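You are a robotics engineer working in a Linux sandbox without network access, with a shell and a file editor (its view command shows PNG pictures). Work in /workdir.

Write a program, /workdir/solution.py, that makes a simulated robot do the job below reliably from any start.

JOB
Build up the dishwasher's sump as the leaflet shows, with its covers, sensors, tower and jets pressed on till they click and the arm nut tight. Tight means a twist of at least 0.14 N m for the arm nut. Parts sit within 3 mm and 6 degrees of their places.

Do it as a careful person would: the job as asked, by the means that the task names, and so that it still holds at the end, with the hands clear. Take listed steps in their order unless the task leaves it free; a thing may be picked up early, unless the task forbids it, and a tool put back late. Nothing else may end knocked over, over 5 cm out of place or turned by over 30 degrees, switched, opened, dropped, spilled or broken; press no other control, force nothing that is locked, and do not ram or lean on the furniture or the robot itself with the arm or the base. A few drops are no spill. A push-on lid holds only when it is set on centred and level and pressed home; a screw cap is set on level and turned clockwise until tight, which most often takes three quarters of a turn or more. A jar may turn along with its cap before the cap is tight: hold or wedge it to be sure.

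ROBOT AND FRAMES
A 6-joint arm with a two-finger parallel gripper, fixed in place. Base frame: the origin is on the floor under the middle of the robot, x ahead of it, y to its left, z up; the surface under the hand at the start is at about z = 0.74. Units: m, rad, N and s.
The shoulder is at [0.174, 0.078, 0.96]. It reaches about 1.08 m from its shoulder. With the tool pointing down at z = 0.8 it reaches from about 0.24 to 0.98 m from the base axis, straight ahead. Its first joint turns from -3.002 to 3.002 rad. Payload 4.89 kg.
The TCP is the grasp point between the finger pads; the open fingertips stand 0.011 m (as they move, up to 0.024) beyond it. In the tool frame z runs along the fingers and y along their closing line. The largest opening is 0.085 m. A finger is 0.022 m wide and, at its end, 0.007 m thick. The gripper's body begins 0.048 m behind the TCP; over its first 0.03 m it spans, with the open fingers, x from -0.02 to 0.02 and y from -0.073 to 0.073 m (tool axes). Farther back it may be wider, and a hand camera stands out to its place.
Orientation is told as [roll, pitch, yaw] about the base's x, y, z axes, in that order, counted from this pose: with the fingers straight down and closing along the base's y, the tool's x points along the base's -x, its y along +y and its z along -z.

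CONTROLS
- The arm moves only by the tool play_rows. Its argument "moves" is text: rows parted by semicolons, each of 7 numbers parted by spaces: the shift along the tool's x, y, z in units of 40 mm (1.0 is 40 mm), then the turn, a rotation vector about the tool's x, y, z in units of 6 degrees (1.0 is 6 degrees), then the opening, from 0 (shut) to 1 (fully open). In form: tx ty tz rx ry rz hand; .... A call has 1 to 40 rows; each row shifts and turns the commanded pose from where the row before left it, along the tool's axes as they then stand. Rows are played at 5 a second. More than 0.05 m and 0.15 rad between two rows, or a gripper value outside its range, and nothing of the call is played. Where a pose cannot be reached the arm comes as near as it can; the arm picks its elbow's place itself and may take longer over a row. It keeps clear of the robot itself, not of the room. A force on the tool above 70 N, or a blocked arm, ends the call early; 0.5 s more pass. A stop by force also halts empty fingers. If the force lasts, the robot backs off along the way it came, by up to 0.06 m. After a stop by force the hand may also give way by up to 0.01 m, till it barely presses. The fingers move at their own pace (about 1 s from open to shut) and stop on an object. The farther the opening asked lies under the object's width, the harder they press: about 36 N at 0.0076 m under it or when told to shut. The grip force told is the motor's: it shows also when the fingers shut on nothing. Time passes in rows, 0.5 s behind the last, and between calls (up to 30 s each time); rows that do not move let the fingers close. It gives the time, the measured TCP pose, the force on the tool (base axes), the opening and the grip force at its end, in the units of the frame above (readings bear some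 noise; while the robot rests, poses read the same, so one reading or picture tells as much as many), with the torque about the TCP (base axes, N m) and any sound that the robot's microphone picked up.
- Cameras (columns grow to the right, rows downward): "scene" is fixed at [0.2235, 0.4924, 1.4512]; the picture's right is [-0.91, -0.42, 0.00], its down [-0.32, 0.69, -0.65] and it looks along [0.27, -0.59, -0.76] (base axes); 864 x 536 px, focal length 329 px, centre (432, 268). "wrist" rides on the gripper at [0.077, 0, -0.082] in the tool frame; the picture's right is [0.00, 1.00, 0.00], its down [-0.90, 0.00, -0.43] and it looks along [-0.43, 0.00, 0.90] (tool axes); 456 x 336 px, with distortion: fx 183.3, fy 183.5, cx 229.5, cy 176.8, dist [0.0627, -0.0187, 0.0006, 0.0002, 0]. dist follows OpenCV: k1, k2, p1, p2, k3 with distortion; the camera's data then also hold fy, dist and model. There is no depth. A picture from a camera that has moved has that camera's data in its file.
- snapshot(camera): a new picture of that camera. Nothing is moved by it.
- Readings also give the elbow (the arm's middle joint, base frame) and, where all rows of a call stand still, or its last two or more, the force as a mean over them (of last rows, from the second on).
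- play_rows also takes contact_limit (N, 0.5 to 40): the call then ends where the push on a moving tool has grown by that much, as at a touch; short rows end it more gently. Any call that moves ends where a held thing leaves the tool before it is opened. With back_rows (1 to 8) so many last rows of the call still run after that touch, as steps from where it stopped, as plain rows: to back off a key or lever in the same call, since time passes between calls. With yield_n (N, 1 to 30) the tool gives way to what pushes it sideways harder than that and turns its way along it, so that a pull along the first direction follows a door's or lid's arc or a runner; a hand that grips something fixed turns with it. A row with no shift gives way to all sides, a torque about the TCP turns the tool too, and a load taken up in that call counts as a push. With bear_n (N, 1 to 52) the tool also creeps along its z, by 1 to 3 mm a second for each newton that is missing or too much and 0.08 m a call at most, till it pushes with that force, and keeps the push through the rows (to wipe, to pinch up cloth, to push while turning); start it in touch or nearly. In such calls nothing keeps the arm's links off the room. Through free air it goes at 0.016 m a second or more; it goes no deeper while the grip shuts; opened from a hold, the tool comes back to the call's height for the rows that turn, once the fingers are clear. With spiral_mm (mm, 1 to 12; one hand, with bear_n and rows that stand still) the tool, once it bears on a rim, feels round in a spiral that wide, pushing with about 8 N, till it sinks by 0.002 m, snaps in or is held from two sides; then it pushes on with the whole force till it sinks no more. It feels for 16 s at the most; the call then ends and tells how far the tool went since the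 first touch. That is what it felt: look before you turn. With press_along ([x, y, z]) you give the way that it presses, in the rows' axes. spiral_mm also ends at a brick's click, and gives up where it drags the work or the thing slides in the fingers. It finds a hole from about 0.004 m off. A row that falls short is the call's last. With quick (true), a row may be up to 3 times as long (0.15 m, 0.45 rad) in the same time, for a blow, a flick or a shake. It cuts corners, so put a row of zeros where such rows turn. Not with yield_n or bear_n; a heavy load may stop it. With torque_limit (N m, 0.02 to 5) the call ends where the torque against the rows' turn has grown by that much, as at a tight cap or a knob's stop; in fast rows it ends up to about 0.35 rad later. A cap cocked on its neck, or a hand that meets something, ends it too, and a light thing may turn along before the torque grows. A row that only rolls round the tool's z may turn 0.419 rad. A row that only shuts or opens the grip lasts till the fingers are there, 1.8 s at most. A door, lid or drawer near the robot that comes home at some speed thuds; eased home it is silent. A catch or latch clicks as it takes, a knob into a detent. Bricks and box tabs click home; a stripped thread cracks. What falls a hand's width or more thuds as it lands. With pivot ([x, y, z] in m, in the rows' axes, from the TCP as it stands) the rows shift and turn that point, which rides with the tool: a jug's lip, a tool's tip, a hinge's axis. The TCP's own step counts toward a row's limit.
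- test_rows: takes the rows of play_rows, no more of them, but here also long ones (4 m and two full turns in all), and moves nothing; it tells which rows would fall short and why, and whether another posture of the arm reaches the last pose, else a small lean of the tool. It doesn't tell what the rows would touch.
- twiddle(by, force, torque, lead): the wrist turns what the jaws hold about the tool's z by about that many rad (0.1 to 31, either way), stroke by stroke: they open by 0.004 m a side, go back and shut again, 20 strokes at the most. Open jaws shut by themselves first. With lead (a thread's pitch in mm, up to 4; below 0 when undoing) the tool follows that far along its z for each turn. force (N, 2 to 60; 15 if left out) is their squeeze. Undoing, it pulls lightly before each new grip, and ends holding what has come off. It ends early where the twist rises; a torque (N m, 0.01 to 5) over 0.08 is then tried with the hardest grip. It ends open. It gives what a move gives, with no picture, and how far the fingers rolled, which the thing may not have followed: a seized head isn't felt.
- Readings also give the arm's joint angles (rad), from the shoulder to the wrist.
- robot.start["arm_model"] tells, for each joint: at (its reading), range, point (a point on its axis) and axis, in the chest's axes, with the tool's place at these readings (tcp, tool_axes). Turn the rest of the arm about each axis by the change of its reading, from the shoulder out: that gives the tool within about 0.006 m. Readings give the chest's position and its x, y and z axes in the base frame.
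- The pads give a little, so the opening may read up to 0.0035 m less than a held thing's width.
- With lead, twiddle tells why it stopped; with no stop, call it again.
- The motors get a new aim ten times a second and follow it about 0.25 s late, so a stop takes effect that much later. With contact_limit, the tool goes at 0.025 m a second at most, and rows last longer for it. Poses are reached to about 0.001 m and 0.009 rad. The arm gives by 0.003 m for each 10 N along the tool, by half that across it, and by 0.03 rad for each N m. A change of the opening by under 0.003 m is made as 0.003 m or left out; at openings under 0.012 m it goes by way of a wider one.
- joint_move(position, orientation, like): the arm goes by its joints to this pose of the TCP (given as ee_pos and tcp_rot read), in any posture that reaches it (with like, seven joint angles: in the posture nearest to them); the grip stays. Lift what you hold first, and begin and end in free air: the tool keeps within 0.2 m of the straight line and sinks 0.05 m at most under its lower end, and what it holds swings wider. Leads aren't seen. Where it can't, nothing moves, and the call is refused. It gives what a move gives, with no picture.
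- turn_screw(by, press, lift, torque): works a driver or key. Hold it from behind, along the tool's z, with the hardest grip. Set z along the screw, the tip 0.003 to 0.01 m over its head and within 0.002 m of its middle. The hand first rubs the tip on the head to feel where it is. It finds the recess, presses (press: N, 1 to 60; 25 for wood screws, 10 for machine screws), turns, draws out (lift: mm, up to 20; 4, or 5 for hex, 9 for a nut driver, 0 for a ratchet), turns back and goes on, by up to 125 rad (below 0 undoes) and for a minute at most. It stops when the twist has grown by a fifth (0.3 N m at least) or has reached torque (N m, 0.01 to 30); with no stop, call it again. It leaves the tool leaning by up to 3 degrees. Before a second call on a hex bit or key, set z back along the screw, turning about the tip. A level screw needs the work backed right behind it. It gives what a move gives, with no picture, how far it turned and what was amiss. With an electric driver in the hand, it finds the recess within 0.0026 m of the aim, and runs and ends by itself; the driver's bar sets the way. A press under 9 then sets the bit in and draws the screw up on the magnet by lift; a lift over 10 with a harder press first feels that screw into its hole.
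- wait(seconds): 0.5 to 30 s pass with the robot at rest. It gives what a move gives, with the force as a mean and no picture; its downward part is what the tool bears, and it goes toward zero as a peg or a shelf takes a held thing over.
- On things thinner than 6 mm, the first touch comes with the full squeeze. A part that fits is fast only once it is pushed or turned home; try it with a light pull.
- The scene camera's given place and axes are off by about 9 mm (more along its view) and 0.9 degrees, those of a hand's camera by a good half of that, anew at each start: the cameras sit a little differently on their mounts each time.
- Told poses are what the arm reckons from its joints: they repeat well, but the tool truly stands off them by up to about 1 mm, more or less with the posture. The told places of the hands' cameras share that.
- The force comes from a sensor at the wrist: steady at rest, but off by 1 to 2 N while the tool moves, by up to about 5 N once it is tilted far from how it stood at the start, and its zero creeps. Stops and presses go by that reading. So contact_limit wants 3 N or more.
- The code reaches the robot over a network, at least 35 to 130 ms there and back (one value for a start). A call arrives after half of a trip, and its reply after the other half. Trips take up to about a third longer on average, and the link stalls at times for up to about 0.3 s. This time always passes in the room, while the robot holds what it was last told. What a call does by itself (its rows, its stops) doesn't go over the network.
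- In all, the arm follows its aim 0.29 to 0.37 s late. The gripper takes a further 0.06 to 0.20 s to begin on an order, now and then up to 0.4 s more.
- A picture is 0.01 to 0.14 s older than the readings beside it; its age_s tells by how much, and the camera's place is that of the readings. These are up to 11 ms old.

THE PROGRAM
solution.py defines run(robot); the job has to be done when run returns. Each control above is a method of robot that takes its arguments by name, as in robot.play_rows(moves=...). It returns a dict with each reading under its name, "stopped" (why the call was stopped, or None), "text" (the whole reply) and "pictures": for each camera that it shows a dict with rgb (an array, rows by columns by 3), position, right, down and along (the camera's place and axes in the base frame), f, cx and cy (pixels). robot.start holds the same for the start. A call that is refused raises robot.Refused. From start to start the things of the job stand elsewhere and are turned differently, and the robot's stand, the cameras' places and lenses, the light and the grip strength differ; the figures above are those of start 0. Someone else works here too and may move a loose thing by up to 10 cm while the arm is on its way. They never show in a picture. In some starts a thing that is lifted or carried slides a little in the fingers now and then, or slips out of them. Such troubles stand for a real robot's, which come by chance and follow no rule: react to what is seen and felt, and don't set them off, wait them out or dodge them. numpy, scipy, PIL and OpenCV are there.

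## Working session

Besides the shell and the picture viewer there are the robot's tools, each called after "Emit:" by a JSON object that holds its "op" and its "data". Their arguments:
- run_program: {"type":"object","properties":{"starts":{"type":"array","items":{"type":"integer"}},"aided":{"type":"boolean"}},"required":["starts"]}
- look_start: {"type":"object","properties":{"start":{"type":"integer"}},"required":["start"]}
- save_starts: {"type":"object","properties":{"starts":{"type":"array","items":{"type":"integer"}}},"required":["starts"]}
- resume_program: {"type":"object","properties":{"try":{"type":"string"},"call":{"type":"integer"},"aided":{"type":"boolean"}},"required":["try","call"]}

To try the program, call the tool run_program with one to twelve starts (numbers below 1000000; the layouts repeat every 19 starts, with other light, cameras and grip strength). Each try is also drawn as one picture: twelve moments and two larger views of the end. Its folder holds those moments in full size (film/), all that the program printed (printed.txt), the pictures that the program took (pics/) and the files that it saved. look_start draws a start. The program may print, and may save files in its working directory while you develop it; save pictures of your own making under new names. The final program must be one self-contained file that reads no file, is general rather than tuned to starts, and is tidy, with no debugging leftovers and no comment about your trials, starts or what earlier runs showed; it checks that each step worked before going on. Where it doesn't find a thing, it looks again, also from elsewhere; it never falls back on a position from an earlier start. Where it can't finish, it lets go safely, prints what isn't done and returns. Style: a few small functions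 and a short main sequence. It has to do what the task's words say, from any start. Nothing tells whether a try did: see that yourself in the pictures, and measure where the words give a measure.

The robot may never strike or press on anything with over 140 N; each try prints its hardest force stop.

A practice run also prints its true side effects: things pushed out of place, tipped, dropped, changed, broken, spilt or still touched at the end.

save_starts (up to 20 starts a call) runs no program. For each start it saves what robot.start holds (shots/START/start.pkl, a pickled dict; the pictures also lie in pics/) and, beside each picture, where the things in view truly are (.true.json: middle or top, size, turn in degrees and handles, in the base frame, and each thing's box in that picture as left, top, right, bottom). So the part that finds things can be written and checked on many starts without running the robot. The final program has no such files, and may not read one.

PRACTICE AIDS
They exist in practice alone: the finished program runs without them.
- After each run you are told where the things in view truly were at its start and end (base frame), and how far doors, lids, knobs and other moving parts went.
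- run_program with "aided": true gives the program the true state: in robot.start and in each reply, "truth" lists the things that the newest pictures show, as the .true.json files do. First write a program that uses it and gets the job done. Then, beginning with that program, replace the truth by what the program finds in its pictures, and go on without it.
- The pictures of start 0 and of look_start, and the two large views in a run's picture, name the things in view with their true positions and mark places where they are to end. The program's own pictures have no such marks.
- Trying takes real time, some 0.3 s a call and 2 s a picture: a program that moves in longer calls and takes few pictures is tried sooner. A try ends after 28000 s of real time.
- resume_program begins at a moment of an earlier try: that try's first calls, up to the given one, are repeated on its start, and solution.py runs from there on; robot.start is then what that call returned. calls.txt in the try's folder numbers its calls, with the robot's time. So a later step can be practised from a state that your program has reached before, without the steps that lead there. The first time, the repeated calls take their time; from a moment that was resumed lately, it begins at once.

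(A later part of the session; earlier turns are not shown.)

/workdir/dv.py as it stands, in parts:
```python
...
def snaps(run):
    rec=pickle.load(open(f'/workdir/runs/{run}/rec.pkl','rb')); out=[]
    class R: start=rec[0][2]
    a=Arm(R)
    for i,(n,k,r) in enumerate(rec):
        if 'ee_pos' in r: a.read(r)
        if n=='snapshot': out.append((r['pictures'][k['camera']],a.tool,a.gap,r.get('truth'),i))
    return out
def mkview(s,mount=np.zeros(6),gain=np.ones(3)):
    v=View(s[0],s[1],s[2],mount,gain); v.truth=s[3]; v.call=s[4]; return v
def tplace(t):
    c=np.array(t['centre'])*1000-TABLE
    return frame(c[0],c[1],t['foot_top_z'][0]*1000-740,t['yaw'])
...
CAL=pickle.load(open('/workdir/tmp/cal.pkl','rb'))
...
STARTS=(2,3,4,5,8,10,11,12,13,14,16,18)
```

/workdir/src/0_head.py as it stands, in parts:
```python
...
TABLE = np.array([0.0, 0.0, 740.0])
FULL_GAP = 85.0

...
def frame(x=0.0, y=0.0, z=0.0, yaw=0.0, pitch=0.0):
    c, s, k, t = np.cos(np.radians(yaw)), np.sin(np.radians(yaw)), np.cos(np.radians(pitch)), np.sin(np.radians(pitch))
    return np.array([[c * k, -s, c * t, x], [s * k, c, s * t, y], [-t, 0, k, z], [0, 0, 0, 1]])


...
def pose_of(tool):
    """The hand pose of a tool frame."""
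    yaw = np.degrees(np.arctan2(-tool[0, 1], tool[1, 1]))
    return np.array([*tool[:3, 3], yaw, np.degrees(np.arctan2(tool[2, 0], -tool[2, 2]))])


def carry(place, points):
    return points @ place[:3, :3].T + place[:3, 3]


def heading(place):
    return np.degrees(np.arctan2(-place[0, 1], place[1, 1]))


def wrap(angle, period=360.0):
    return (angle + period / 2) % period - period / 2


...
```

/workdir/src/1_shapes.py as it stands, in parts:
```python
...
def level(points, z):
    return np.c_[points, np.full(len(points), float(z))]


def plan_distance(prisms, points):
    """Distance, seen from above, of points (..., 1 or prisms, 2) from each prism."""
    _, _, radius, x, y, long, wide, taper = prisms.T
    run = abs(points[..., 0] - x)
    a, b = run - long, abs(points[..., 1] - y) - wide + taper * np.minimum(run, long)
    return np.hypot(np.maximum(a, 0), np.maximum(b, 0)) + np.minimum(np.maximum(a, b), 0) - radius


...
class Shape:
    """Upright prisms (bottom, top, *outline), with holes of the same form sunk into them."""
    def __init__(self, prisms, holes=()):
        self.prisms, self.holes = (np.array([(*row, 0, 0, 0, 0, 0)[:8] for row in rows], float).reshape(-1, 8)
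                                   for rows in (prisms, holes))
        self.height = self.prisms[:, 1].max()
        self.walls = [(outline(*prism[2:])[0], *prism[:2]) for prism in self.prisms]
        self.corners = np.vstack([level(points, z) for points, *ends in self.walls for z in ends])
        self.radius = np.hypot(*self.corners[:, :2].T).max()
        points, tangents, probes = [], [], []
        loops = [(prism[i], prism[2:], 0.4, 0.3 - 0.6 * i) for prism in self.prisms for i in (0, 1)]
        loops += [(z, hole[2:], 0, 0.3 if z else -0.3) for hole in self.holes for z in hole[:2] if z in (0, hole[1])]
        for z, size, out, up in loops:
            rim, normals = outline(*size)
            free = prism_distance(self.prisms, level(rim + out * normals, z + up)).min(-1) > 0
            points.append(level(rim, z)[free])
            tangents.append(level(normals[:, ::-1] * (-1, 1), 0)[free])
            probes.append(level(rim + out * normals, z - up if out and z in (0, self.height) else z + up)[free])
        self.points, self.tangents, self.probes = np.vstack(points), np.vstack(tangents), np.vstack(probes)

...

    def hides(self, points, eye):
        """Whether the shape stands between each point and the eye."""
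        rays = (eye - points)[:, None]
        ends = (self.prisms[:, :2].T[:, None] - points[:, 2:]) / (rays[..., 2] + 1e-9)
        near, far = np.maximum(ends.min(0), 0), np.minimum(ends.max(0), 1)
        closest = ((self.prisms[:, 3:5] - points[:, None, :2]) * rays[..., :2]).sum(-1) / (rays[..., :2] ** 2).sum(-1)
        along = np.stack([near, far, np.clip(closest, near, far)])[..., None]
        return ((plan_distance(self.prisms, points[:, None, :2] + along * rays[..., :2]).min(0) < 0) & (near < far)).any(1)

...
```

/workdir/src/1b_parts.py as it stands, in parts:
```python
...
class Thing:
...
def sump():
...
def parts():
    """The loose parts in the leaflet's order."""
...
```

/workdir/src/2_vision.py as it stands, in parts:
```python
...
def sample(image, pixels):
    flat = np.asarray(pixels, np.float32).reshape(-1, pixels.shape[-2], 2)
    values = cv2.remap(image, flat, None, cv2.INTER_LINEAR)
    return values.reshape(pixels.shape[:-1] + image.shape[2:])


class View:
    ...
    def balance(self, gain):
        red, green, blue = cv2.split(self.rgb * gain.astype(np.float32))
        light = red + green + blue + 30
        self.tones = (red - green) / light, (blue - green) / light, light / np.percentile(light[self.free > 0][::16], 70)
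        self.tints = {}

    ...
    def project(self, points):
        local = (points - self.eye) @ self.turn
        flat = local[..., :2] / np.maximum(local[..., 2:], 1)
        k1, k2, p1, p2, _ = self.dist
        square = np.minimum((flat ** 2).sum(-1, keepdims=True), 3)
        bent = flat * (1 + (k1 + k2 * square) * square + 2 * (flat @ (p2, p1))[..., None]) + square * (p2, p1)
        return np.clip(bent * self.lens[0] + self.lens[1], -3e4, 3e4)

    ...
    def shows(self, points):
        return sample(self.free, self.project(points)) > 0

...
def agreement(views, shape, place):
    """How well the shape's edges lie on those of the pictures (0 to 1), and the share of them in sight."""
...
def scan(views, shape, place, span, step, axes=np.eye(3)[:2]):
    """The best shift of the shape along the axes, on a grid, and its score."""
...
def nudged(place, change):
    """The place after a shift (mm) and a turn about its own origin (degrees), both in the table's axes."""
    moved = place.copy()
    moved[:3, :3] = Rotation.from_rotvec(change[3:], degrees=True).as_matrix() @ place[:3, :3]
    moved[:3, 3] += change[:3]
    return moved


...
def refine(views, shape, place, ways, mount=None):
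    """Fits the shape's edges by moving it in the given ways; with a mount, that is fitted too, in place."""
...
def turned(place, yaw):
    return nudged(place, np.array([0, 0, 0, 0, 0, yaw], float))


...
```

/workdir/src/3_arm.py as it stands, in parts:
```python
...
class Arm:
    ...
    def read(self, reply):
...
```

```bash
cd /workdir && cat >> src/1b_parts.py <<'E'


def trays():
    """The tray with two holders on it and the plain one."""
    dish, hollow = [(0, 12, 13, 0, 0, 137, 117)], [(4, 12, 10.5, 0, 0, 137, 117)]
    holders = Shape(dish + [(4, 15, 7.8, -55, -93), (4, 15, 11.8, -55, -35)],
                    hollow + [(4, 15, 4.7, -55, -93), (4, 15, 8.6, -55, -35)])
    return [Thing("tray", shape, "pale blue", period=360) for shape in (holders, Shape(dish, hollow))]
E
python - <<'E'
s=open('/workdir/src/1b_parts.py').read()
s=s[:s.index('def trays():')]+'''def tray():
    return Thing("tray", Shape([(0, 12, 13, 0, 0, 137, 117)], [(4, 12, 10.5, 0, 0, 137, 117)]), "pale blue", period=180)


def holders():
    """The two sockets that one of the trays has, in that tray's axes."""
    return Thing("holders", Shape([(4, 15, 7.8, -55, -93), (4, 15, 11.8, -55, -35)],
                                  [(4, 15, 4.7, -55, -93), (4, 15, 8.6, -55, -35)]))
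'''
open('/workdir/src/1b_parts.py','w').write(s)
s=open('/workdir/src/1_shapes.py').read()
s=s.replace('''        points, tangents, probes = [], [], []
        loops =''','''        self.middle = np.array([0, 0, np.average(self.prisms[:, :2].mean(1), weights=[
            (top - bottom) * cv2.contourArea(cv2.convexHull(rim.astype(np.float32))) for rim, bottom, top in self.walls])])
        points, tangents, probes = [], [], []
        loops =''')
s=s.replace('''    def hides(self''','''    def rests(self):
        """The ways that it can rest other than upright, as (pitch, height of its origin)."""
        if self.radius > 60:
            return [(180, self.height)]
        profile = [(sign * (r + max(long, wide)), z) for *ends, r, _, _, long, wide, _ in self.prisms for z in ends for sign in (-1, 1)]
        hull, found = cv2.convexHull(np.float32(profile))[:, 0], []
        for a, b in zip(hull, np.roll(hull, -1, 0)):
            pitch = np.degrees(np.arctan2(b[1] - a[1], b[0] - a[0])) if a[1] != b[1] else 180 * (a[1] > 0)
            if pitch > 0 and np.hypot(*(b - a)) > 0.3 * max(self.height, self.radius):
                found.append((pitch, a @ (np.sin(np.radians(pitch)), -np.cos(np.radians(pitch)))))
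        return found

    def hides(self''')
open('/workdir/src/1_shapes.py','w').write(s)
E
cat > src/2b_search.py <<'E'


# ---------------------------------------------------------------- finding things

def tilt(place):
    return np.degrees(np.arccos(np.clip(place[2, 2], -1, 1)))


def middle(thing, place=None):
    return carry(thing.place if place is None else place, thing.shape.middle)


def distance(things, points):
    """Distance of each point from the nearest of the things and the table."""
    nearest = points[..., 2]
    for thing in things:
        nearest = np.minimum(nearest, thing.shape.distance(carry(np.linalg.inv(thing.place), points)))
    return nearest


def floor(things, point):
    """The height of the surface that a thing at this point stands on; thin walls don't count."""
    heights = np.arange(0, 130, 0.5)
    columns = np.array([level(np.tile(point[:2] + shift, (len(heights), 1)), 0) + np.outer(heights, (0, 0, 1))
                        for shift in ((3, 3), (-3, -3), (3, -3), (-3, 3))])
    return ((distance(things, columns) < 0.01) * heights).max(1).min()


def colour_match(views, thing, place):
    """How much more the thing's outline is filled with its colour than what lies round it."""
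    inside, outside = [np.zeros(3)], [np.zeros(1)]
    for view in views:
        pixels = view.project(carry(place, thing.shape.corners))
        low, high = np.maximum(pixels.min(0) - 8, 0).astype(int), np.maximum(pixels.max(0) + 8, 0).astype(int)
        window = np.s_[low[1]:high[1], low[0]:high[0]]
        free, tint = view.free[window], view.tint(thing.colour)[window]
        if free.any():
            mask = np.zeros_like(free)
            for corners in np.split(pixels - low, np.cumsum([2 * len(rim) for rim, *_ in thing.shape.walls])[:-1]):
                cv2.fillConvexPoly(mask, cv2.convexHull(corners.round().astype(np.int32)), 1)
            inside.append(tint[mask * free > 0])
            outside.append(tint[(cv2.dilate(mask, np.ones((13, 13))) - cv2.dilate(mask, np.ones((5, 5)))) * free > 0])
    return np.concatenate(inside).mean() - 0.7 * np.concatenate(outside).mean()


def match(views, thing, place):
    """How well the thing at this place explains the pictures; edges and colour both have to fit."""
    edges, share = agreement(views, thing.shape, place)
    return np.sqrt(max(edges, 0) * max(colour_match(views, thing, place), 0)) * min(1, 2 * share)


def proposals(views, thing, box, others, count):
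    """The places in the box (low corner, high corner) where most of the thing's colour is, clear of the others."""
    step = float(np.clip(thing.shape.radius / 12, 2, 5))
    ticks = [np.arange(low, high, step) for low, high in zip(*box)]
    grid = np.stack(np.meshgrid(*ticks, [thing.shape.middle[2] + 3]), -1)[:, :, 0]
    pixels = [view.project(grid) for view in views]
    seen = np.array([sample(view.free, at) for view, at in zip(views, pixels)])
    plan = (seen * [sample(view.tint(thing.colour), at) for view, at in zip(views, pixels)]).sum(0) / (seen.sum(0) + 0.01)
    for other in others:
        rim = cv2.convexHull(((carry(other.place, other.shape.corners)[:, :2] - box[0]) / step).astype(np.int32))
        cv2.fillConvexPoly(plan, rim, 0)
    span = np.arange(-int(thing.shape.radius / step + 5), int(thing.shape.radius / step + 6)) * step
    patch = np.stack(np.meshgrid(span, span, [0]), -1)[:, :, 0]
    yaws, scores = np.arange(0, thing.period, 4) if thing.shape.radius > 60 else [0], []
    for yaw in yaws:
        off = plan_distance(thing.shape.prisms, carry(frame(yaw=-yaw), patch)[..., None, :2]).min(-1)
        inner, ring = off < 0, (off > step) & (off < 4 * step)
        scores.append(cv2.filter2D(plan, -1, inner / inner.sum() - 0.6 * ring / ring.sum(), borderType=cv2.BORDER_CONSTANT))
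    best, turns, found = np.max(scores, 0), np.argmax(scores, 0), []
    least = max(0.12, 0.45 * best.max())
    while len(found) < count and best.max() > least:
        at = np.unravel_index(best.argmax(), best.shape)
        found.append(frame(*grid[at][:2], 0, yaws[turns[at]]))
        best[np.hypot(*(grid - grid[at])[..., :2].transpose(2, 0, 1)) < min(1.5 * thing.shape.radius, 100)] = 0
    return found


def set_down(thing, point, ground, yaw, pitch=0.0, height=0.0):
    """The thing's place with its middle over the point."""
    place = frame(0, 0, floor(ground, point) + height, yaw, pitch)
    place[:2, 3] = point[:2] - middle(thing, place)[:2]
    return place


def snug(views, thing, places, ground, span):
    """The best fit of the thing near any of the places, at rest on the ground, and its score."""
    step = 1.0 if span < 15 else 2.0
    tries = sorted((scan(views, thing.shape, place, span, step) for place in places), key=lambda found: -found[0])
    fits = []
    for _, place in tries[:2]:
        start = min(places, key=lambda start: np.abs(start - place)[:3, :3].sum())
        sink = floor(ground, middle(thing, place)) - floor(ground, middle(thing, start))
        if sink:
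            place = scan(views, thing.shape, nudged(place, np.eye(6)[2] * sink), 6, 1)[1]
        place = refine(views, thing.shape, place, SLIDE_AND_TURN if thing.period or tilt(place) > 1 else SLIDE)
        fits.append((match(views, thing, place), place))
    return max(fits, key=lambda fit: fit[0])


def best_fit(views, thing, guess, ground, span):
    """The thing's score and place near the guess: upright if that fits well, else in the best of its rests."""
    point, wide = guess[:3, 3], thing.shape.radius > 60
    sight = [view for view in views if view.shows(carry(guess, thing.shape.corners)).mean() > 0.3]
    yaws = heading(guess) + (np.add.outer((0, 180), (-3, 0, 3)).ravel() if wide else np.arange(0, max(thing.period, 1), 15))
    start = set_down(thing, point, ground, 0)
    lifts = (0, 8) if thing.name == "flat screen" else (0,)
    fits = [snug(sight, thing, [turned(frame(z=lift) @ start, yaw) for yaw in yaws], ground, span) for lift in lifts]
    if thing.seat and max(score for score, _ in fits) < CLEAR_MATCH:
        for pitch, height in thing.shape.rests():
            start = set_down(thing, point, ground, 0, pitch, height)
            turns = yaws if pitch == 180 else range(0, 360, 15)
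            score, place = snug(sight, thing, [frame(*point, yaw) @ frame(*-point) @ start for yaw in turns], ground, span)
            fits.append((score - 0.04, place))
    return max(fits, key=lambda fit: fit[0])


def search(views, thing, box, ground, others, count=4):
    """Scores and places, the best first, of what looks like the thing in the box."""
    span = 20 if thing.shape.radius > 60 else 12
    fits = [best_fit(views, thing, guess, ground, span) for guess in proposals(views, thing, box, others, count)]
    return sorted(fits, key=lambda fit: -fit[0])
E
sed -i 's/^FULL_GAP = 85.0/FULL_GAP = 85.0\nCLEAR_MATCH, POOR_MATCH = 0.55, 0.3/' src/0_head.py
cat > tmp/a.py <<'E'
exec(open('/workdir/dv.py').read())
for p in parts(): print(p.name,p.shape.middle[2].round(1),np.array(p.shape.rests()).round(0).tolist())
for s in STARTS:
    S=snaps(f'011_start{s}'); sp,m=CAL[s]; t0=time.time()
    v=mkview(S[0]); box=np.array([(400,-300),(950,700)])
    f=search([v],sump(),box,[],[],2); out=[(round(a,2),(b[:2,3]-sp[:2,3]).round(0).tolist(),round(wrap(heading(b)-heading(sp)))) for a,b in f]
    t1=time.time()
    w=mkview(S[4],m); pts=carry(sp,np.array([(x,y,20.) for x in range(-90,70,8) for y in (-48,48,-55,55,80)]))
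    c=np.median(sample(w.rgb,w.project(pts))[w.shows(pts)],0); gain=c.mean()/c
    v=mkview(S[0],m,gain); box=np.array([(400,-450),(1050,900)])
    f=search([v],tray(),box,[],[],2)
    print(s,out,'%.1f'%(t1-t0),[(round(a,2),b[:2,3].round(1).tolist(),round(heading(b),1)) for a,b in f],'%.1f'%(time.time()-t1))
E
python tmp/a.py 2>&1 | sed 's/np.float64//g'
```

```text
flood float 9.6 [[180.0, 19.0], [90.0, 20.0]]
drain rotor 13.7 [[93.0, 15.0], [180.0, 28.0], [72.0, 8.0]]
check valve 13.0 [[180.0, 26.0], [90.0, 9.0]]
float stop 7.0 [[180.0, 14.0], [90.0, 8.0]]
drain cover 10.5 [[180.0, 21.0], [90.0, 22.0]]
valve cap 9.8 [[180.0, 20.0], [90.0, 16.0]]
heat probe 16.6 [[180.0, 28.0], [75.0, 4.0], [90.0, 7.0]]
soil sensor 15.7 [[180.0, 27.0], [73.0, 8.0], [90.0, 11.0]]
diverter gear 4.5 [[180.0, 9.0], [90.0, 10.0]]
diverter disc 3.2 [[153.0, 16.0], [180.0, 14.0]]
spray tower 16.6 [[114.0, 40.0]]
fine filter 24.5 [[180.0, 49.0], [90.0, 29.0]]
flat screen 5.3 [[180.0, 13.0]]
coarse filter 16.5 [[112.0, 38.0], [180.0, 44.0], [79.0, 24.0]]
arm bearing 3.0 [[180.0, 6.0], [90.0, 13.0]]
spray arm 7.3 [[180.0, 22.0]]
arm nut 7.7 [[180.0, 15.0], [90.0, 15.0]]
first end jet 6.5 [[180.0, 13.0], [90.0, 8.0]]
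second end jet 6.5 [[180.0, 13.0], [90.0, 8.0]]
2 [((0.16), [91.0, 72.0], 94), ((0.09), [180.0, 100.0], -174)] 0.8 [((0.66), [711.1, -119.6], (-179.6)), ((0.57), [707.1, 482.4], (1.1))] 0.4
3 [((0.18), [152.0, 92.0], 165), ((0.16), [135.0, -42.0], 176)] 0.8 [((0.67), [759.9, -69.2], (0.1)), ((0.59), [760.8, 530.6], (0.4))] 0.3
4 [((0.59), [-4.0, -5.0], 0), ((0.2), [149.0, -46.0], 3)] 0.9 [((0.68), [710.7, 80.0], (-180.0)), ((0.3), [625.8, 79.9], (0.1))] 0.3
5 [((0.21), [70.0, 75.0], 86), ((0.13), [200.0, -54.0], -10)] 0.7 [((0.58), [703.5, -11.3], (0.2)), ((0.55), [711.6, 579.4], (-0.0))] 0.3
8 [((0.15), [150.0, 45.0], -173), ((0.15), [191.0, -31.0], 177)] 0.7 [((0.66), [759.3, -119.1], (-179.7)), ((0.55), [759.6, 481.1], (179.9))] 0.3
10 [((0.54), [2.0, -4.0], 0), ((0.16), [133.0, -50.0], -176)] 0.7 [((0.68), [709.6, 30.3], (0.0)), ((0.56), [709.1, 629.6], (-179.3))] 0.3
11 [((0.51), [-5.0, 2.0], 1), ((0.16), [145.0, 34.0], -173)] 0.7 [((0.65), [759.8, 29.8], (180.0)), ((0.53), [759.3, 628.8], (-0.0))] 0.3
12 [((0.5), [-13.0, -5.0], 0), ((0.13), [117.0, 28.0], 176)] 0.8 [((0.69), [710.8, 29.4], (-180.0)), ((0.56), [710.7, 629.8], (-0.1))] 0.3
13 [((0.17), [28.0, 27.0], -87), ((0.12), [129.0, 35.0], -176)] 0.8 [((0.61), [701.9, -12.5], (-0.1)), ((0.53), [711.1, 579.3], (-179.7))] 0.3
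14 [((0.16), [187.0, -48.0], 168), ((0.13), [127.0, 38.0], -165)] 0.7 [((0.59), [706.8, -61.2], (-180.0)), ((0.52), [707.0, 529.1], (-179.6))] 0.2
16 [((0.38), [-6.0, 6.0], 0), ((0.11), [127.0, 91.0], -178)] 0.6 [((0.64), [757.6, 29.5], (-0.2)), ((0.54), [760.7, 629.0], (-0.2))] 0.2
18 [((0.5), [3.0, -0.0], 0), ((0.21), [133.0, -39.0], 172)] 0.5 [((0.66), [760.4, 30.0], (179.9)), ((0.53), [760.1, 631.2], (-179.9))] 0.2
```

```bash
cd /workdir && cat > tmp/a.py <<'E'
exec(open('/workdir/dv.py').read())
G={}
for s in STARTS:
    S=snaps(f'011_start{s}'); sp,m=CAL[s]; t0=time.time()
    w=mkview(S[4],m); pts=carry(sp,np.array([(x,y,20.) for x in range(-90,70,8) for y in (-48,48,-55,55,80)]))
    c=np.median(sample(w.rgb,w.project(pts))[w.shows(pts)],0); gain=c.mean()/c
    v=mkview(S[0]); c=np.median(v.rgb[10:150].reshape(-1,3),0)/(1.205,1,.767); g2=c.mean()/c; v.balance(g2); G[s]=g2
    box=np.array([(400,-300),(950,700)])
    f=search([v],sump(),box,[],[],3); out=[(round(a,2),(b[:2,3]-sp[:2,3]).round(0).tolist(),round(wrap(heading(b)-heading(sp)))) for a,b in f]
    print(s,gain,g2/gain,out)
pickle.dump(G,open('tmp/gain.pkl','wb'))
E
python tmp/a.py 2>&1 | sed 's/np.float64//g'
```

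```text
2 [0.91 1.01 1.09] [1.02 1.   0.97] [((0.18), [92.0, 76.0], 96), ((0.14), [170.0, 102.0], -174), ((0.12), [212.0, -29.0], -4)]
3 [0.93 1.01 1.08] [1.05 1.   0.95] [((0.41), [1.0, 2.0], 0), ((0.18), [72.0, 76.0], 85), ((0.16), [135.0, -42.0], 176)]
4 [0.96 1.01 1.03] [1.02 1.01 0.98] [((0.5), [-5.0, -5.0], -1), ((0.2), [149.0, -46.0], 3), ((0.14), [180.0, -139.0], 94)]
5 [0.98 0.98 1.03] [1.01 1.01 0.98] [((0.21), [70.0, 75.0], 86), ((0.13), [200.0, -54.0], -10), ((0.11), [184.0, 95.0], 175)]
8 [0.9  1.01 1.12] [1.02 1.01 0.97] [((0.3), [-5.0, 9.0], -4), ((0.18), [95.0, 51.0], -82), ((0.17), [153.0, -22.0], -173)]
10 [0.95 1.   1.06] [1.03 1.   0.97] [((0.53), [2.0, -4.0], 0), ((0.15), [133.0, -50.0], -176), ((0.13), [119.0, 74.0], -179)]
11 [0.92 1.02 1.07] [1.01 0.99 0.99] [((0.54), [-5.0, 2.0], 1), ((0.17), [94.0, 52.0], -83), ((0.14), [137.0, -46.0], -166)]
12 [0.9  1.01 1.12] [1.03 1.   0.97] [((0.55), [-13.0, -5.0], 0), ((0.18), [115.0, -43.0], 176), ((0.14), [117.0, 82.0], 176)]
13 [0.92 1.01 1.08] [1. 1. 1.] [((0.43), [4.0, 3.0], -1), ((0.2), [81.0, 75.0], 88), ((0.12), [210.0, -27.0], 1)]
14 [0.94 1.01 1.06] [1.03 1.   0.96] [((0.35), [-13.0, 1.0], -4), ((0.2), [82.0, 82.0], 104), ((0.18), [138.0, -39.0], 9)]
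16 [0.88 1.02 1.13] [1.03 1.   0.97] [((0.51), [-6.0, 6.0], 0), ((0.19), [71.0, 82.0], 89), ((0.18), [118.0, -41.0], -178)]
18 [0.97 1.01 1.03] [1.02 1.   0.98] [((0.5), [3.0, -0.0], 0), ((0.21), [133.0, -39.0], 172), ((0.15), [69.0, 72.0], 81)]
```

```bash
cd /workdir && cat >> dv.py <<'E'
def plate_gain(w,sp):
    pts=carry(sp,np.array([(x,y,20.) for x in range(-90,70,8) for y in (-48,48,-55,55,80)]))
    c=np.median(sample(w.rgb,w.project(pts))[w.shows(pts)],0); return c.mean()/c
E
cat > tmp/a.py <<'E'
exec(open('/workdir/dv.py').read())
for s in map(int,sys.argv[1:]):
    S=snaps(f'011_start{s}'); sp,m=CAL[s]; gain=plate_gain(mkview(S[4],m),sp)
    V=[mkview(S[k],m,gain) for k in range(8)]; t0=time.time()
    T={t['name']:t for sn in S[:8][::-1] for t in sn[3]}; T['spray arm']=T.get('short spray arm')
    f=search(V[:1],tray(),np.array([(400,-450),(1050,900)]),[],[],2); trs=[tray(),tray()]
    o=tplace(T['diverter disc'])[:2,3]-(818,-145)
    for t,c in zip(trs,((710,-120),(710,480))): t.place=frame(*(o+c))
    su=sump(); su.place=sp; ho=holders(); ho.place=trs[0].place
    ground=trs+[su]; others=[su]; box=np.array([o+(480,-430),o+(880,700)]); out=[]
    for p in sorted(parts(),key=lambda p:-p.shape.radius):
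        t1=time.time(); f=search(V[1:],p,box,ground,others)
        if not f: out.append(p.name+' NONE'); continue
        p.place=f[0][1]; others.append(p); t=T.get(p.name)
        e=np.hypot(*(carry(p.place,np.array([0,0,p.shape.height/2]))[:2]-np.array(t['centre'][:2])*1000)) if t else -1
        out.append('%s %.2f/%.2f %s%s%s'%(p.name.split()[-1][:5],f[0][0],f[1][0] if len(f)>1 else 0,'e%.0f'%e if e>1.5 else '', ' T%.0f'%tilt(p.place) if tilt(p.place)>1 else '',' @%.0f,%.0f'%tuple(p.place[:2,3]-o) if e<0 else ''))
    print(s,'%.0fs'%(time.time()-t0),' | '.join(out),flush=True)
E
(python tmp/a.py 2 3 4 5 8 10 > tmp/o1 2>&1 & python tmp/a.py 11 12 13 14 16 18 > tmp/o2 2>&1; wait); cat tmp/o1 tmp/o2
```

```text
2 18s arm 0.67/0.29  | scree 0.62/0.24  | tower 0.49/0.19  @816,-48 | filte 0.65/0.21  | filte 0.73/0.36  | disc 0.70/0.00  | cover 0.71/0.22  | float 0.78/0.00  | cap 0.73/0.49  | nut 0.56/0.20  @580,453 | rotor 0.54/0.33  | beari 0.69/0.39  | senso 0.52/0.00  | gear 0.61/0.25  | valve 0.69/0.34  | stop 0.60/0.37  | jet 0.59/0.58  @590,-116 | jet 0.58/0.00  @613,-62 | probe 0.51/0.00 e2 T90
3 16s arm 0.62/0.25  | scree 0.59/0.30  | tower 0.43/0.19  @816,-48 | filte 0.54/0.23  | filte 0.77/0.32  | disc 0.69/0.00  | cover 0.63/0.21  | float 0.74/0.00  | cap 0.60/0.41  | nut 0.59/0.23  @591,388 | rotor 0.49/0.39  | beari 0.75/0.36  | senso 0.67/0.00  | gear 0.61/0.20  | valve 0.70/0.34  | stop 0.37/0.20 e741 T90 | jet 0.56/0.55  @622,-24 | jet 0.55/0.49  @590,-115 | probe 0.35/0.00  T90
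4 17s arm 0.66/0.24  | scree 0.64/0.23  | tower 0.52/0.23  @816,-47 | filte 0.56/0.25  | filte 0.73/0.33  | disc 0.65/0.00  | cover 0.70/0.19  | float 0.73/0.00  | cap 0.63/0.38  | nut 0.53/0.20  @581,404 | rotor 0.51/0.33  | beari 0.71/0.36  | senso 0.75/0.00  | gear 0.58/0.24  | valve 0.71/0.27  | stop 0.65/0.34  | jet 0.67/0.47  @563,17 | jet 0.67/0.47  @563,17 | probe 0.39/0.00  T90
5 10s arm 0.65/0.24  | scree 0.60/0.22 e2 | tower 0.50/0.20  @817,-48 | filte 0.56/0.25  | filte 0.71/0.28  | disc 0.66/0.00 e2 | cover 0.70/0.19  | float 0.73/0.00  | cap 0.57/0.25 e2 | nut 0.48/0.19  @598,419 | rotor 0.56/0.48  | beari 0.75/0.33  | senso 0.67/0.00  | gear 0.51/0.24 e2 | valve 0.67/0.48  | stop 0.58/0.35  | jet 0.58/0.56  @590,-115 | jet 0.56/0.52  @636,-77 | probe 0.40/0.00  T75
8 13s arm 0.67/0.23  | scree 0.62/0.23  | tower 0.48/0.16  | filte 0.61/0.19  | filte 0.69/0.31  | disc 0.70/0.00  | cover 0.75/0.20  | float 0.74/0.00  | cap 0.62/0.42  | nut 0.59/0.24  @640,369 | rotor 0.53/0.40  | beari 0.73/0.34  | senso 0.66/0.00  | gear 0.61/0.14  | valve 0.68/0.68  | stop 0.56/0.35  | jet 0.59/0.58  @590,-115 | jet 0.58/0.41  @590,-60 | probe 0.45/0.00  T90
10 14s arm 0.63/0.26  | scree 0.64/0.30  | tower 0.49/0.19  @815,-47 | filte 0.58/0.23  | filte 0.76/0.33  | disc 0.66/0.00  | cover 0.79/0.15  | float 0.76/0.00  | cap 0.63/0.35  | nut 0.36/0.25  @630,-332 | rotor 0.54/0.37  | beari 0.73/0.33  | senso 0.60/0.60  | gear 0.63/0.42  | valve 0.72/0.72  | stop 0.54/0.32  | jet 0.73/0.56  @583,21 | jet 0.56/0.56  @589,-114 | probe 0.41/0.00  T90
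11 17s arm 0.64/0.29  | scree 0.61/0.26  | tower 0.53/0.22  @815,-47 | filte 0.57/0.18 e2 | filte 0.74/0.34  | disc 0.64/0.00  | cover 0.71/0.24  | float 0.73/0.00  | cap 0.60/0.44  | nut 0.63/0.21  @606,377 | rotor 0.49/0.41  | beari 0.78/0.36  | senso 0.74/0.49  | gear 0.62/0.29  | valve 0.65/0.30  | stop 0.53/0.36  | jet 0.48/0.47  T180 @589,-115 | jet 0.47/0.44  T90 @568,-4 | probe 0.33/0.00 e5 T180
12 13s arm 0.66/0.27  | scree 0.62/0.22 e2 | tower 0.55/0.21  @816,-48 | filte 0.58/0.19  | filte 0.71/0.32  | disc 0.71/0.00 e2 | cover 0.76/0.16  | float 0.76/0.00  | cap 0.63/0.37 e2 | nut 0.55/0.25  @584,469 | rotor 0.57/0.31  | beari 0.74/0.35  | senso 0.60/0.60 e2 | gear 0.66/0.18 e2 | valve 0.74/0.74  | stop 0.59/0.33  | jet 0.48/0.47  T180 @596,-0 | jet 0.48/0.47  T180 @596,-0 | probe 0.46/0.00 e2 T90
13 16s arm 0.66/0.29  | scree 0.63/0.25 e2 | tower 0.53/0.16  @816,-48 | filte 0.25/0.23 e13 | filte 0.71/0.30  | disc 0.69/0.00 e2 | cover 0.76/0.16  | float 0.76/0.00  | cap 0.64/0.50  | nut 0.66/0.26  @595,502 | rotor 0.52/0.33  | beari 0.76/0.33  | senso 0.57/0.57 e2 | gear 0.63/0.41  | valve 0.68/0.37  | stop 0.59/0.35  | jet 0.59/0.57  @591,-115 | jet 0.57/0.00  @622,-2 | probe 0.28/0.00 e6 T75
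14 12s arm 0.68/0.29  | scree 0.63/0.25 e2 | tower 0.49/0.16  @816,-48 | filte 0.59/0.23  | filte 0.74/0.30  | disc 0.69/0.00  | cover 0.80/0.24  | float 0.75/0.00  | cap 0.65/0.49  | nut 0.64/0.24  @618,440 | rotor 0.54/0.31  | beari 0.71/0.37  | senso 0.58/0.58 e2 | gear 0.63/0.26  | valve 0.72/0.29  | stop 0.56/0.34  | jet 0.60/0.45  @610,-59 | jet 0.45/0.45  T90 @584,-113 | probe 0.44/0.00 e6
16 10s arm 0.64/0.24  | scree 0.63/0.23  | tower 0.49/0.18  | filte 0.61/0.20  | filte 0.75/0.32  | disc 0.70/0.00  | cover 0.78/0.21  | float 0.72/0.00  | cap 0.62/0.33  | nut 0.56/0.25  @592,440 | rotor 0.55/0.33  | beari 0.74/0.36  | senso 0.64/0.00  | gear 0.62/0.26  | valve 0.68/0.29  | stop 0.61/0.37  | jet 0.59/0.43  @611,-66 | jet 0.43/0.40  T90 @596,-115 | probe 0.51/0.00  T90
18 13s arm 0.64/0.27  | scree 0.64/0.29  | tower 0.49/0.18  @816,-47 | filte 0.33/0.18 e10 | filte 0.74/0.33  | disc 0.70/0.00  | cover 0.70/0.22  | float 0.76/0.00  | cap 0.70/0.44  | nut 0.61/0.27  @592,379 | rotor 0.52/0.40  | beari 0.73/0.38  | senso 0.50/0.00  | gear 0.64/0.14  | valve 0.72/0.35  | stop 0.59/0.36  | jet 0.58/0.57  @604,-59 | jet 0.57/0.46  @590,-115 | probe 0.47/0.00  T90
```

```bash
cd /workdir && cat > tmp/a.py <<'E'
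exec(open('/workdir/dv.py').read())
for s in (2,3,10,16):
    S=snaps(f'011_start{s}')
    d=np.array([carry(np.linalg.inv(sn[1]),np.array(sn[0]['position'])*1000-TABLE) for sn in S])
    print(s,d.mean(0),d.std(0),abs(d-d.mean(0)).max(0))
rec=pickle.load(open('runs/011_start2/rec.pkl','rb')); print([(n,list(r)) for n,k,r in rec[1:3]]); print(rec[1][2]['text']); print(rec[1][2]['pictures'].keys())
E
python tmp/a.py
```

```text
2 [ 77.38   1.12 -81.31] [0.44 0.32 0.2 ] [1.36 1.17 0.48]
3 [ 77.59   0.33 -81.21] [0.78 0.43 0.35] [2.26 1.29 1.01]
10 [ 77.54   0.26 -81.31] [0.68 0.45 0.27] [1.83 1.16 0.71]
16 [ 77.73   0.32 -81.29] [0.78 0.51 0.28] [2.08 1.71 0.66]
[('play_rows', ['stopped', 'text', 'clock', 'ee_pos', 'tcp_rot', 'force', 'wrist_torque', 'finger_gap', 'gripper_force', 'joint angles', 'elbow', "joints allow a turn about the tool's z of", 'chest position', 'chest axes', 'truth', 'pictures']), ('snapshot', ['stopped', 'text', 'taken', 'truth', 'pictures'])]
clock: 1.5
ee_pos: [0.6004, 0.2197, 1.1003]
tcp_rot: [0.004, -0.206, 0.0]
force: [1.4, -0.2, 0.8]
wrist_torque: [0.02, 0.21, 0.01]
finger_gap: 0.0853
gripper_force: 0.0
joint angles: [0.168, 0.086, 0.0, 1.656, 1.944, 1.602, 0.164]
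elbow: [0.0939, 0.013, 1.383]
joints allow a turn about the tool's z of: [2.793, -3.142]
chest position: [0.0001, 0.0001, 0.9603]
chest axes: [[1.0, 0.0, 0.0], [0.0, 1.0, 0.0], [0.0, 0.0, 1.0]]
dict_keys([])
```

```bash
cd /workdir && cat > tmp/a.py <<'E'
exec(open('/workdir/dv.py').read())
for s in (3,):
    S=snaps(f'011_start{s}')
    print({k:v for k,v in S[1][0].items() if k!='rgb'})
    for sn in S:
        p=sn[0]; A=np.array([p["right"], p["down"], p["along"]]).T
        R=sn[1][:3,:3].T@A
        print(carry(np.linalg.inv(sn[1]),np.array(p['position'])*1000-TABLE), Rotation.from_matrix(R).as_euler('zyx',degrees=True), p.get('age_s'), pose_of(sn[1]).round(0))
rec=pickle.load(open('runs/011_start2/rec.pkl','rb')); print(rec[2][2]['text'],rec[2][2]['taken'])
p=rec[0][2]['pictures']['wrist']; print({k:v for k,v in p.items() if k!='rgb'}, rec[0][2]['ee_pos'],rec[0][2]['tcp_rot'])
E
python tmp/a.py
```

```text
{'position': array([0.69, 0.51, 0.99]), 'right': array([-0.57,  0.82, -0.  ]), 'down': array([0.71, 0.49, 0.51]), 'along': array([ 0.42,  0.29, -0.86]), 'f': 183.3, 'cx': 229.5, 'cy': 176.8, 'fy': 183.5, 'dist': array([ 0.06, -0.02,  0.  ,  0.  ,  0.  ]), 'model': 'radial', 'age_s': 0.018}
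[ 77.92   0.51 -81.77] [ 90.02 -25.55   0.13] 0.028 [600. 220. 360.   0. -12.]
[ 77.28   0.69 -81.29] [ 90.   -25.48   0.05] 0.018 [759. 559. 174.  35.  -5.]
[ 77.76   0.79 -80.93] [ 90.09 -25.48   0.06] 0.047 [795. 496. 175.  15.  -5.]
[ 76.87   0.94 -81.14] [ 89.96 -25.53   0.05] 0.037 [696. 262. 134.  80.   0.]
[ 77.96   0.6  -81.24] [ 89.97 -25.55   0.04] 0.043 [718. 241. 136.   0.   0.]
[ 77.29  -0.96 -81.35] [ 90.07 -25.54   0.04] 0.039 [696. 221. 135. -80.   0.]
[ 78.57   0.62 -81.85] [ 90.02 -25.84   0.07] 0.022 [ 781. -200.  171.  -25.    0.]
[ 77.7    0.06 -81.09] [ 90.08 -25.52  -0.01] 0.028 [790. -49. 170.  -0.  -0.]
[ 78.01   0.41 -81.21] [ 89.99 -25.57   0.07] 0.034 [ 725. -102.   62.   -0.    0.]
[ 77.8    0.86 -81.1 ] [ 90.05 -25.56   0.03] 0.02 [ 814. -287.   61.   -0.   -0.]
[ 78.     0.34 -81.4 ] [ 90.06 -25.53   0.01] 0.016 [ 868. -166.   56.    0.    0.]
[ 77.9    0.44 -80.7 ] [ 90.08 -25.52   0.03] 0.046 [867. -95.  62.   0.   0.]
[ 78.1    0.14 -81.4 ] [ 90.06 -25.53   0.02] 0.042 [690. -86.  61.   0.   0.]
[ 77.9    0.54 -81.1 ] [ 90.06 -25.52   0.01] 0.028 [780.  23.  76.   0.   0.]
[ 78.14   0.37 -81.26] [ 90.08 -25.53   0.03] 0.048 [ 749. -242.   64.    0.   -0.]
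[ 77.8    0.44 -81.4 ] [ 90.08 -25.5    0.01] 0.043 [742. 463.  91.   0.   0.]
[ 77.9    0.04 -80.9 ] [ 90.05 -25.52  -0.  ] 0.04 [658. 548.  55.   0.   0.]
[ 77.9    0.08 -80.2 ] [ 89.94 -25.51  -0.05] 0.046 [735. 535.  96.  -0.   0.]
[ 75.32  -0.29 -81.44] [ 89.99 -25.42  -0.1 ] 0.032 [759. 618.  69. 170.  20.]
[ 75.67   0.02 -81.42] [ 90.01 -25.42   0.03] 0.038 [856. 489.  76. 170.  20.]
taken 
{'position': array([0.38, 0.22, 1.09]), 'right': array([-0.,  1., -0.]), 'down': array([0.9 , 0.  , 0.43]), 'along': array([ 0.43, -0.  , -0.9 ]), 'f': 183.3, 'cx': 229.5, 'cy': 176.8, 'fy': 183.5, 'dist': array([ 0.06, -0.02,  0.  ,  0.  ,  0.  ]), 'model': 'radial', 'age_s': 0.032} [0.4614, 0.2142, 1.0065] [0.0, 0.0, 0.0]
```

```bash
cd /workdir && cat > tmp/a.py <<'E'
exec(open('/workdir/dv.py').read())
def cam(p):
    C=np.eye(4); C[:3,:3]=np.array([p["right"], p["down"], p["along"]]).T; C[:3,3]=np.array(p['position'])*1000-TABLE; return C
def d(A,B): return np.r_[A[:3,3]-B[:3,3], Rotation.from_matrix(A[:3,:3]@B[:3,:3].T).as_rotvec(degrees=True)]
for s in (3,):
    rec=pickle.load(open(f'runs/011_start{s}/rec.pkl','rb'))
    class R: start=rec[0][2]
    a=Arm(R); K=np.linalg.inv(cam(R.start['pictures']['wrist']))@a.tool; print(np.linalg.inv(K)[:3,3]); cmd=a.tool.copy()
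    for n,k,r in rec[1:]:
        if n=='play_rows':
            for row in k['moves'].split(';'):
                v=np.array(row.split(),float); M=np.eye(4); M[:3,3]=v[:3]*40; M[:3,:3]=Rotation.from_rotvec(v[3:6]*6,degrees=True).as_matrix(); cmd=cmd@M
            a.read(r)
        else: print(pose_of(cmd).round(1),'end-cmd',d(a.tool,cmd),'pic-cmd',d(cam(r['pictures']['wrist'])@K,cmd))
E
python tmp/a.py
```

```text
[ 78.1    0.56 -81.4 ]
[600. 220. 360.   0. -12.] end-cmd [ 0.3   0.1  -0.    0.22  0.2   0.16] pic-cmd [ 0.5  -0.09  0.53  0.17  0.11  0.12]
[758.8 560.  173.5  34.8  -5. ] end-cmd [ 0.09 -0.68 -0.05  0.14  0.02  0.04] pic-cmd [ 0.7  -0.09 -0.07  0.16  0.02  0.03]
[795.1 496.7 174.5  15.   -5. ] end-cmd [ 0.07 -0.51  0.55  0.06 -0.11  0.04] pic-cmd [ 0.42 -0.25  0.14  0.11 -0.11 -0.06]
[696.7 261.5 134.9  80.    0.1] end-cmd [-0.69  0.06 -0.66 -0.02  0.14 -0.09] pic-cmd [-0.85  1.43 -0.84  0.04  0.12 -0.07]
[717.7 241.  135.7   0.1  -0.1] end-cmd [-0.22  0.23 -0.21  0.1   0.25  0.08] pic-cmd [ 0.04  0.3  -0.25  0.11  0.17  0.09]
[697.2 220.8 135.1 -80.1  -0.1] end-cmd [-0.69  0.6   0.05  0.25  0.05 -0.19] pic-cmd [-2.07 -0.56  0.08  0.19 -0.02 -0.27]
[ 782.  -200.2  171.9  -24.8   -0.1] end-cmd [-1.24 -0.33 -0.46  0.09  0.25 -0.11] pic-cmd [-1.17 -0.34  0.51 -0.07 -0.09 -0.14]
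[791.  -49.7 170.3   0.1  -0.2] end-cmd [-0.65  0.55  0.14 -0.08 -0.04 -0.11] pic-cmd [-0.17  0.08 -0.1   0.03 -0.09 -0.2 ]
[ 726.7 -102.5   61.8    0.1    0. ] end-cmd [-1.28  0.42 -0.03  0.03  0.25 -0.23] pic-cmd [-1.04  0.25 -0.09  0.02  0.15 -0.23]
[ 815.  -287.1   60.5    0.2   -0.2] end-cmd [-1.22  0.08  0.09  0.15  0.25 -0.23] pic-cmd [-0.79  0.37 -0.1   0.2   0.16 -0.29]
[ 868.8 -166.9   55.8    0.2   -0.2] end-cmd [-0.67  0.57 -0.34  0.03  0.25 -0.23] pic-cmd [-0.47  0.37 -0.26  0.12  0.19 -0.3 ]
[868.4 -95.6  62.3   0.2  -0.2] end-cmd [-0.96  0.47  0.21 -0.08  0.25 -0.23] pic-cmd [-0.67  0.32 -0.42 -0.02  0.19 -0.32]
[690.9 -86.2  61.    0.2  -0.2] end-cmd [-1.22  0.17  0.16 -0.2   0.25 -0.23] pic-cmd [-1.13 -0.26  0.25 -0.13  0.18 -0.3 ]
[780.7  22.1  76.6   0.2  -0.2] end-cmd [-0.53  0.57 -0.1  -0.31  0.25 -0.23] pic-cmd [-0.24  0.56 -0.33 -0.23  0.19 -0.3 ]
[ 750.6 -242.6   64.5    0.2   -0.2] end-cmd [-1.23  0.53 -0.44  0.09  0.13 -0.23] pic-cmd [-1.18  0.31 -0.5   0.16  0.08 -0.31]
[743.4 462.5  91.3   0.2  -0.1] end-cmd [-0.87  0.61 -0.7  -0.02  0.13 -0.23] pic-cmd [-0.52  0.49 -0.66  0.06  0.1  -0.31]
[658.6 546.1  54.5   0.2  -0.1] end-cmd [-0.82  1.53  0.16 -0.14  0.13 -0.23] pic-cmd [-0.54  1.04 -0.27 -0.05  0.08 -0.29]
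[735.8 533.7  96.    0.2  -0.1] end-cmd [-0.58  0.92  0.41 -0.25  0.13 -0.34] pic-cmd [-0.32  0.63 -0.73 -0.16  0.09 -0.31]
[760.1 617.3  70.  170.3  20.1] end-cmd [-0.74  0.76 -0.62 -0.02  0.21 -0.09] pic-cmd [-3.13  1.81 -1.57 -0.18  0.19 -0.16]
[855.9 489.4  76.9 170.1  20.2] end-cmd [-0.43  0.01 -0.93  0.11  0.31  0.11] pic-cmd [-2.51  0.9  -1.78  0.07  0.27  0.08]
```

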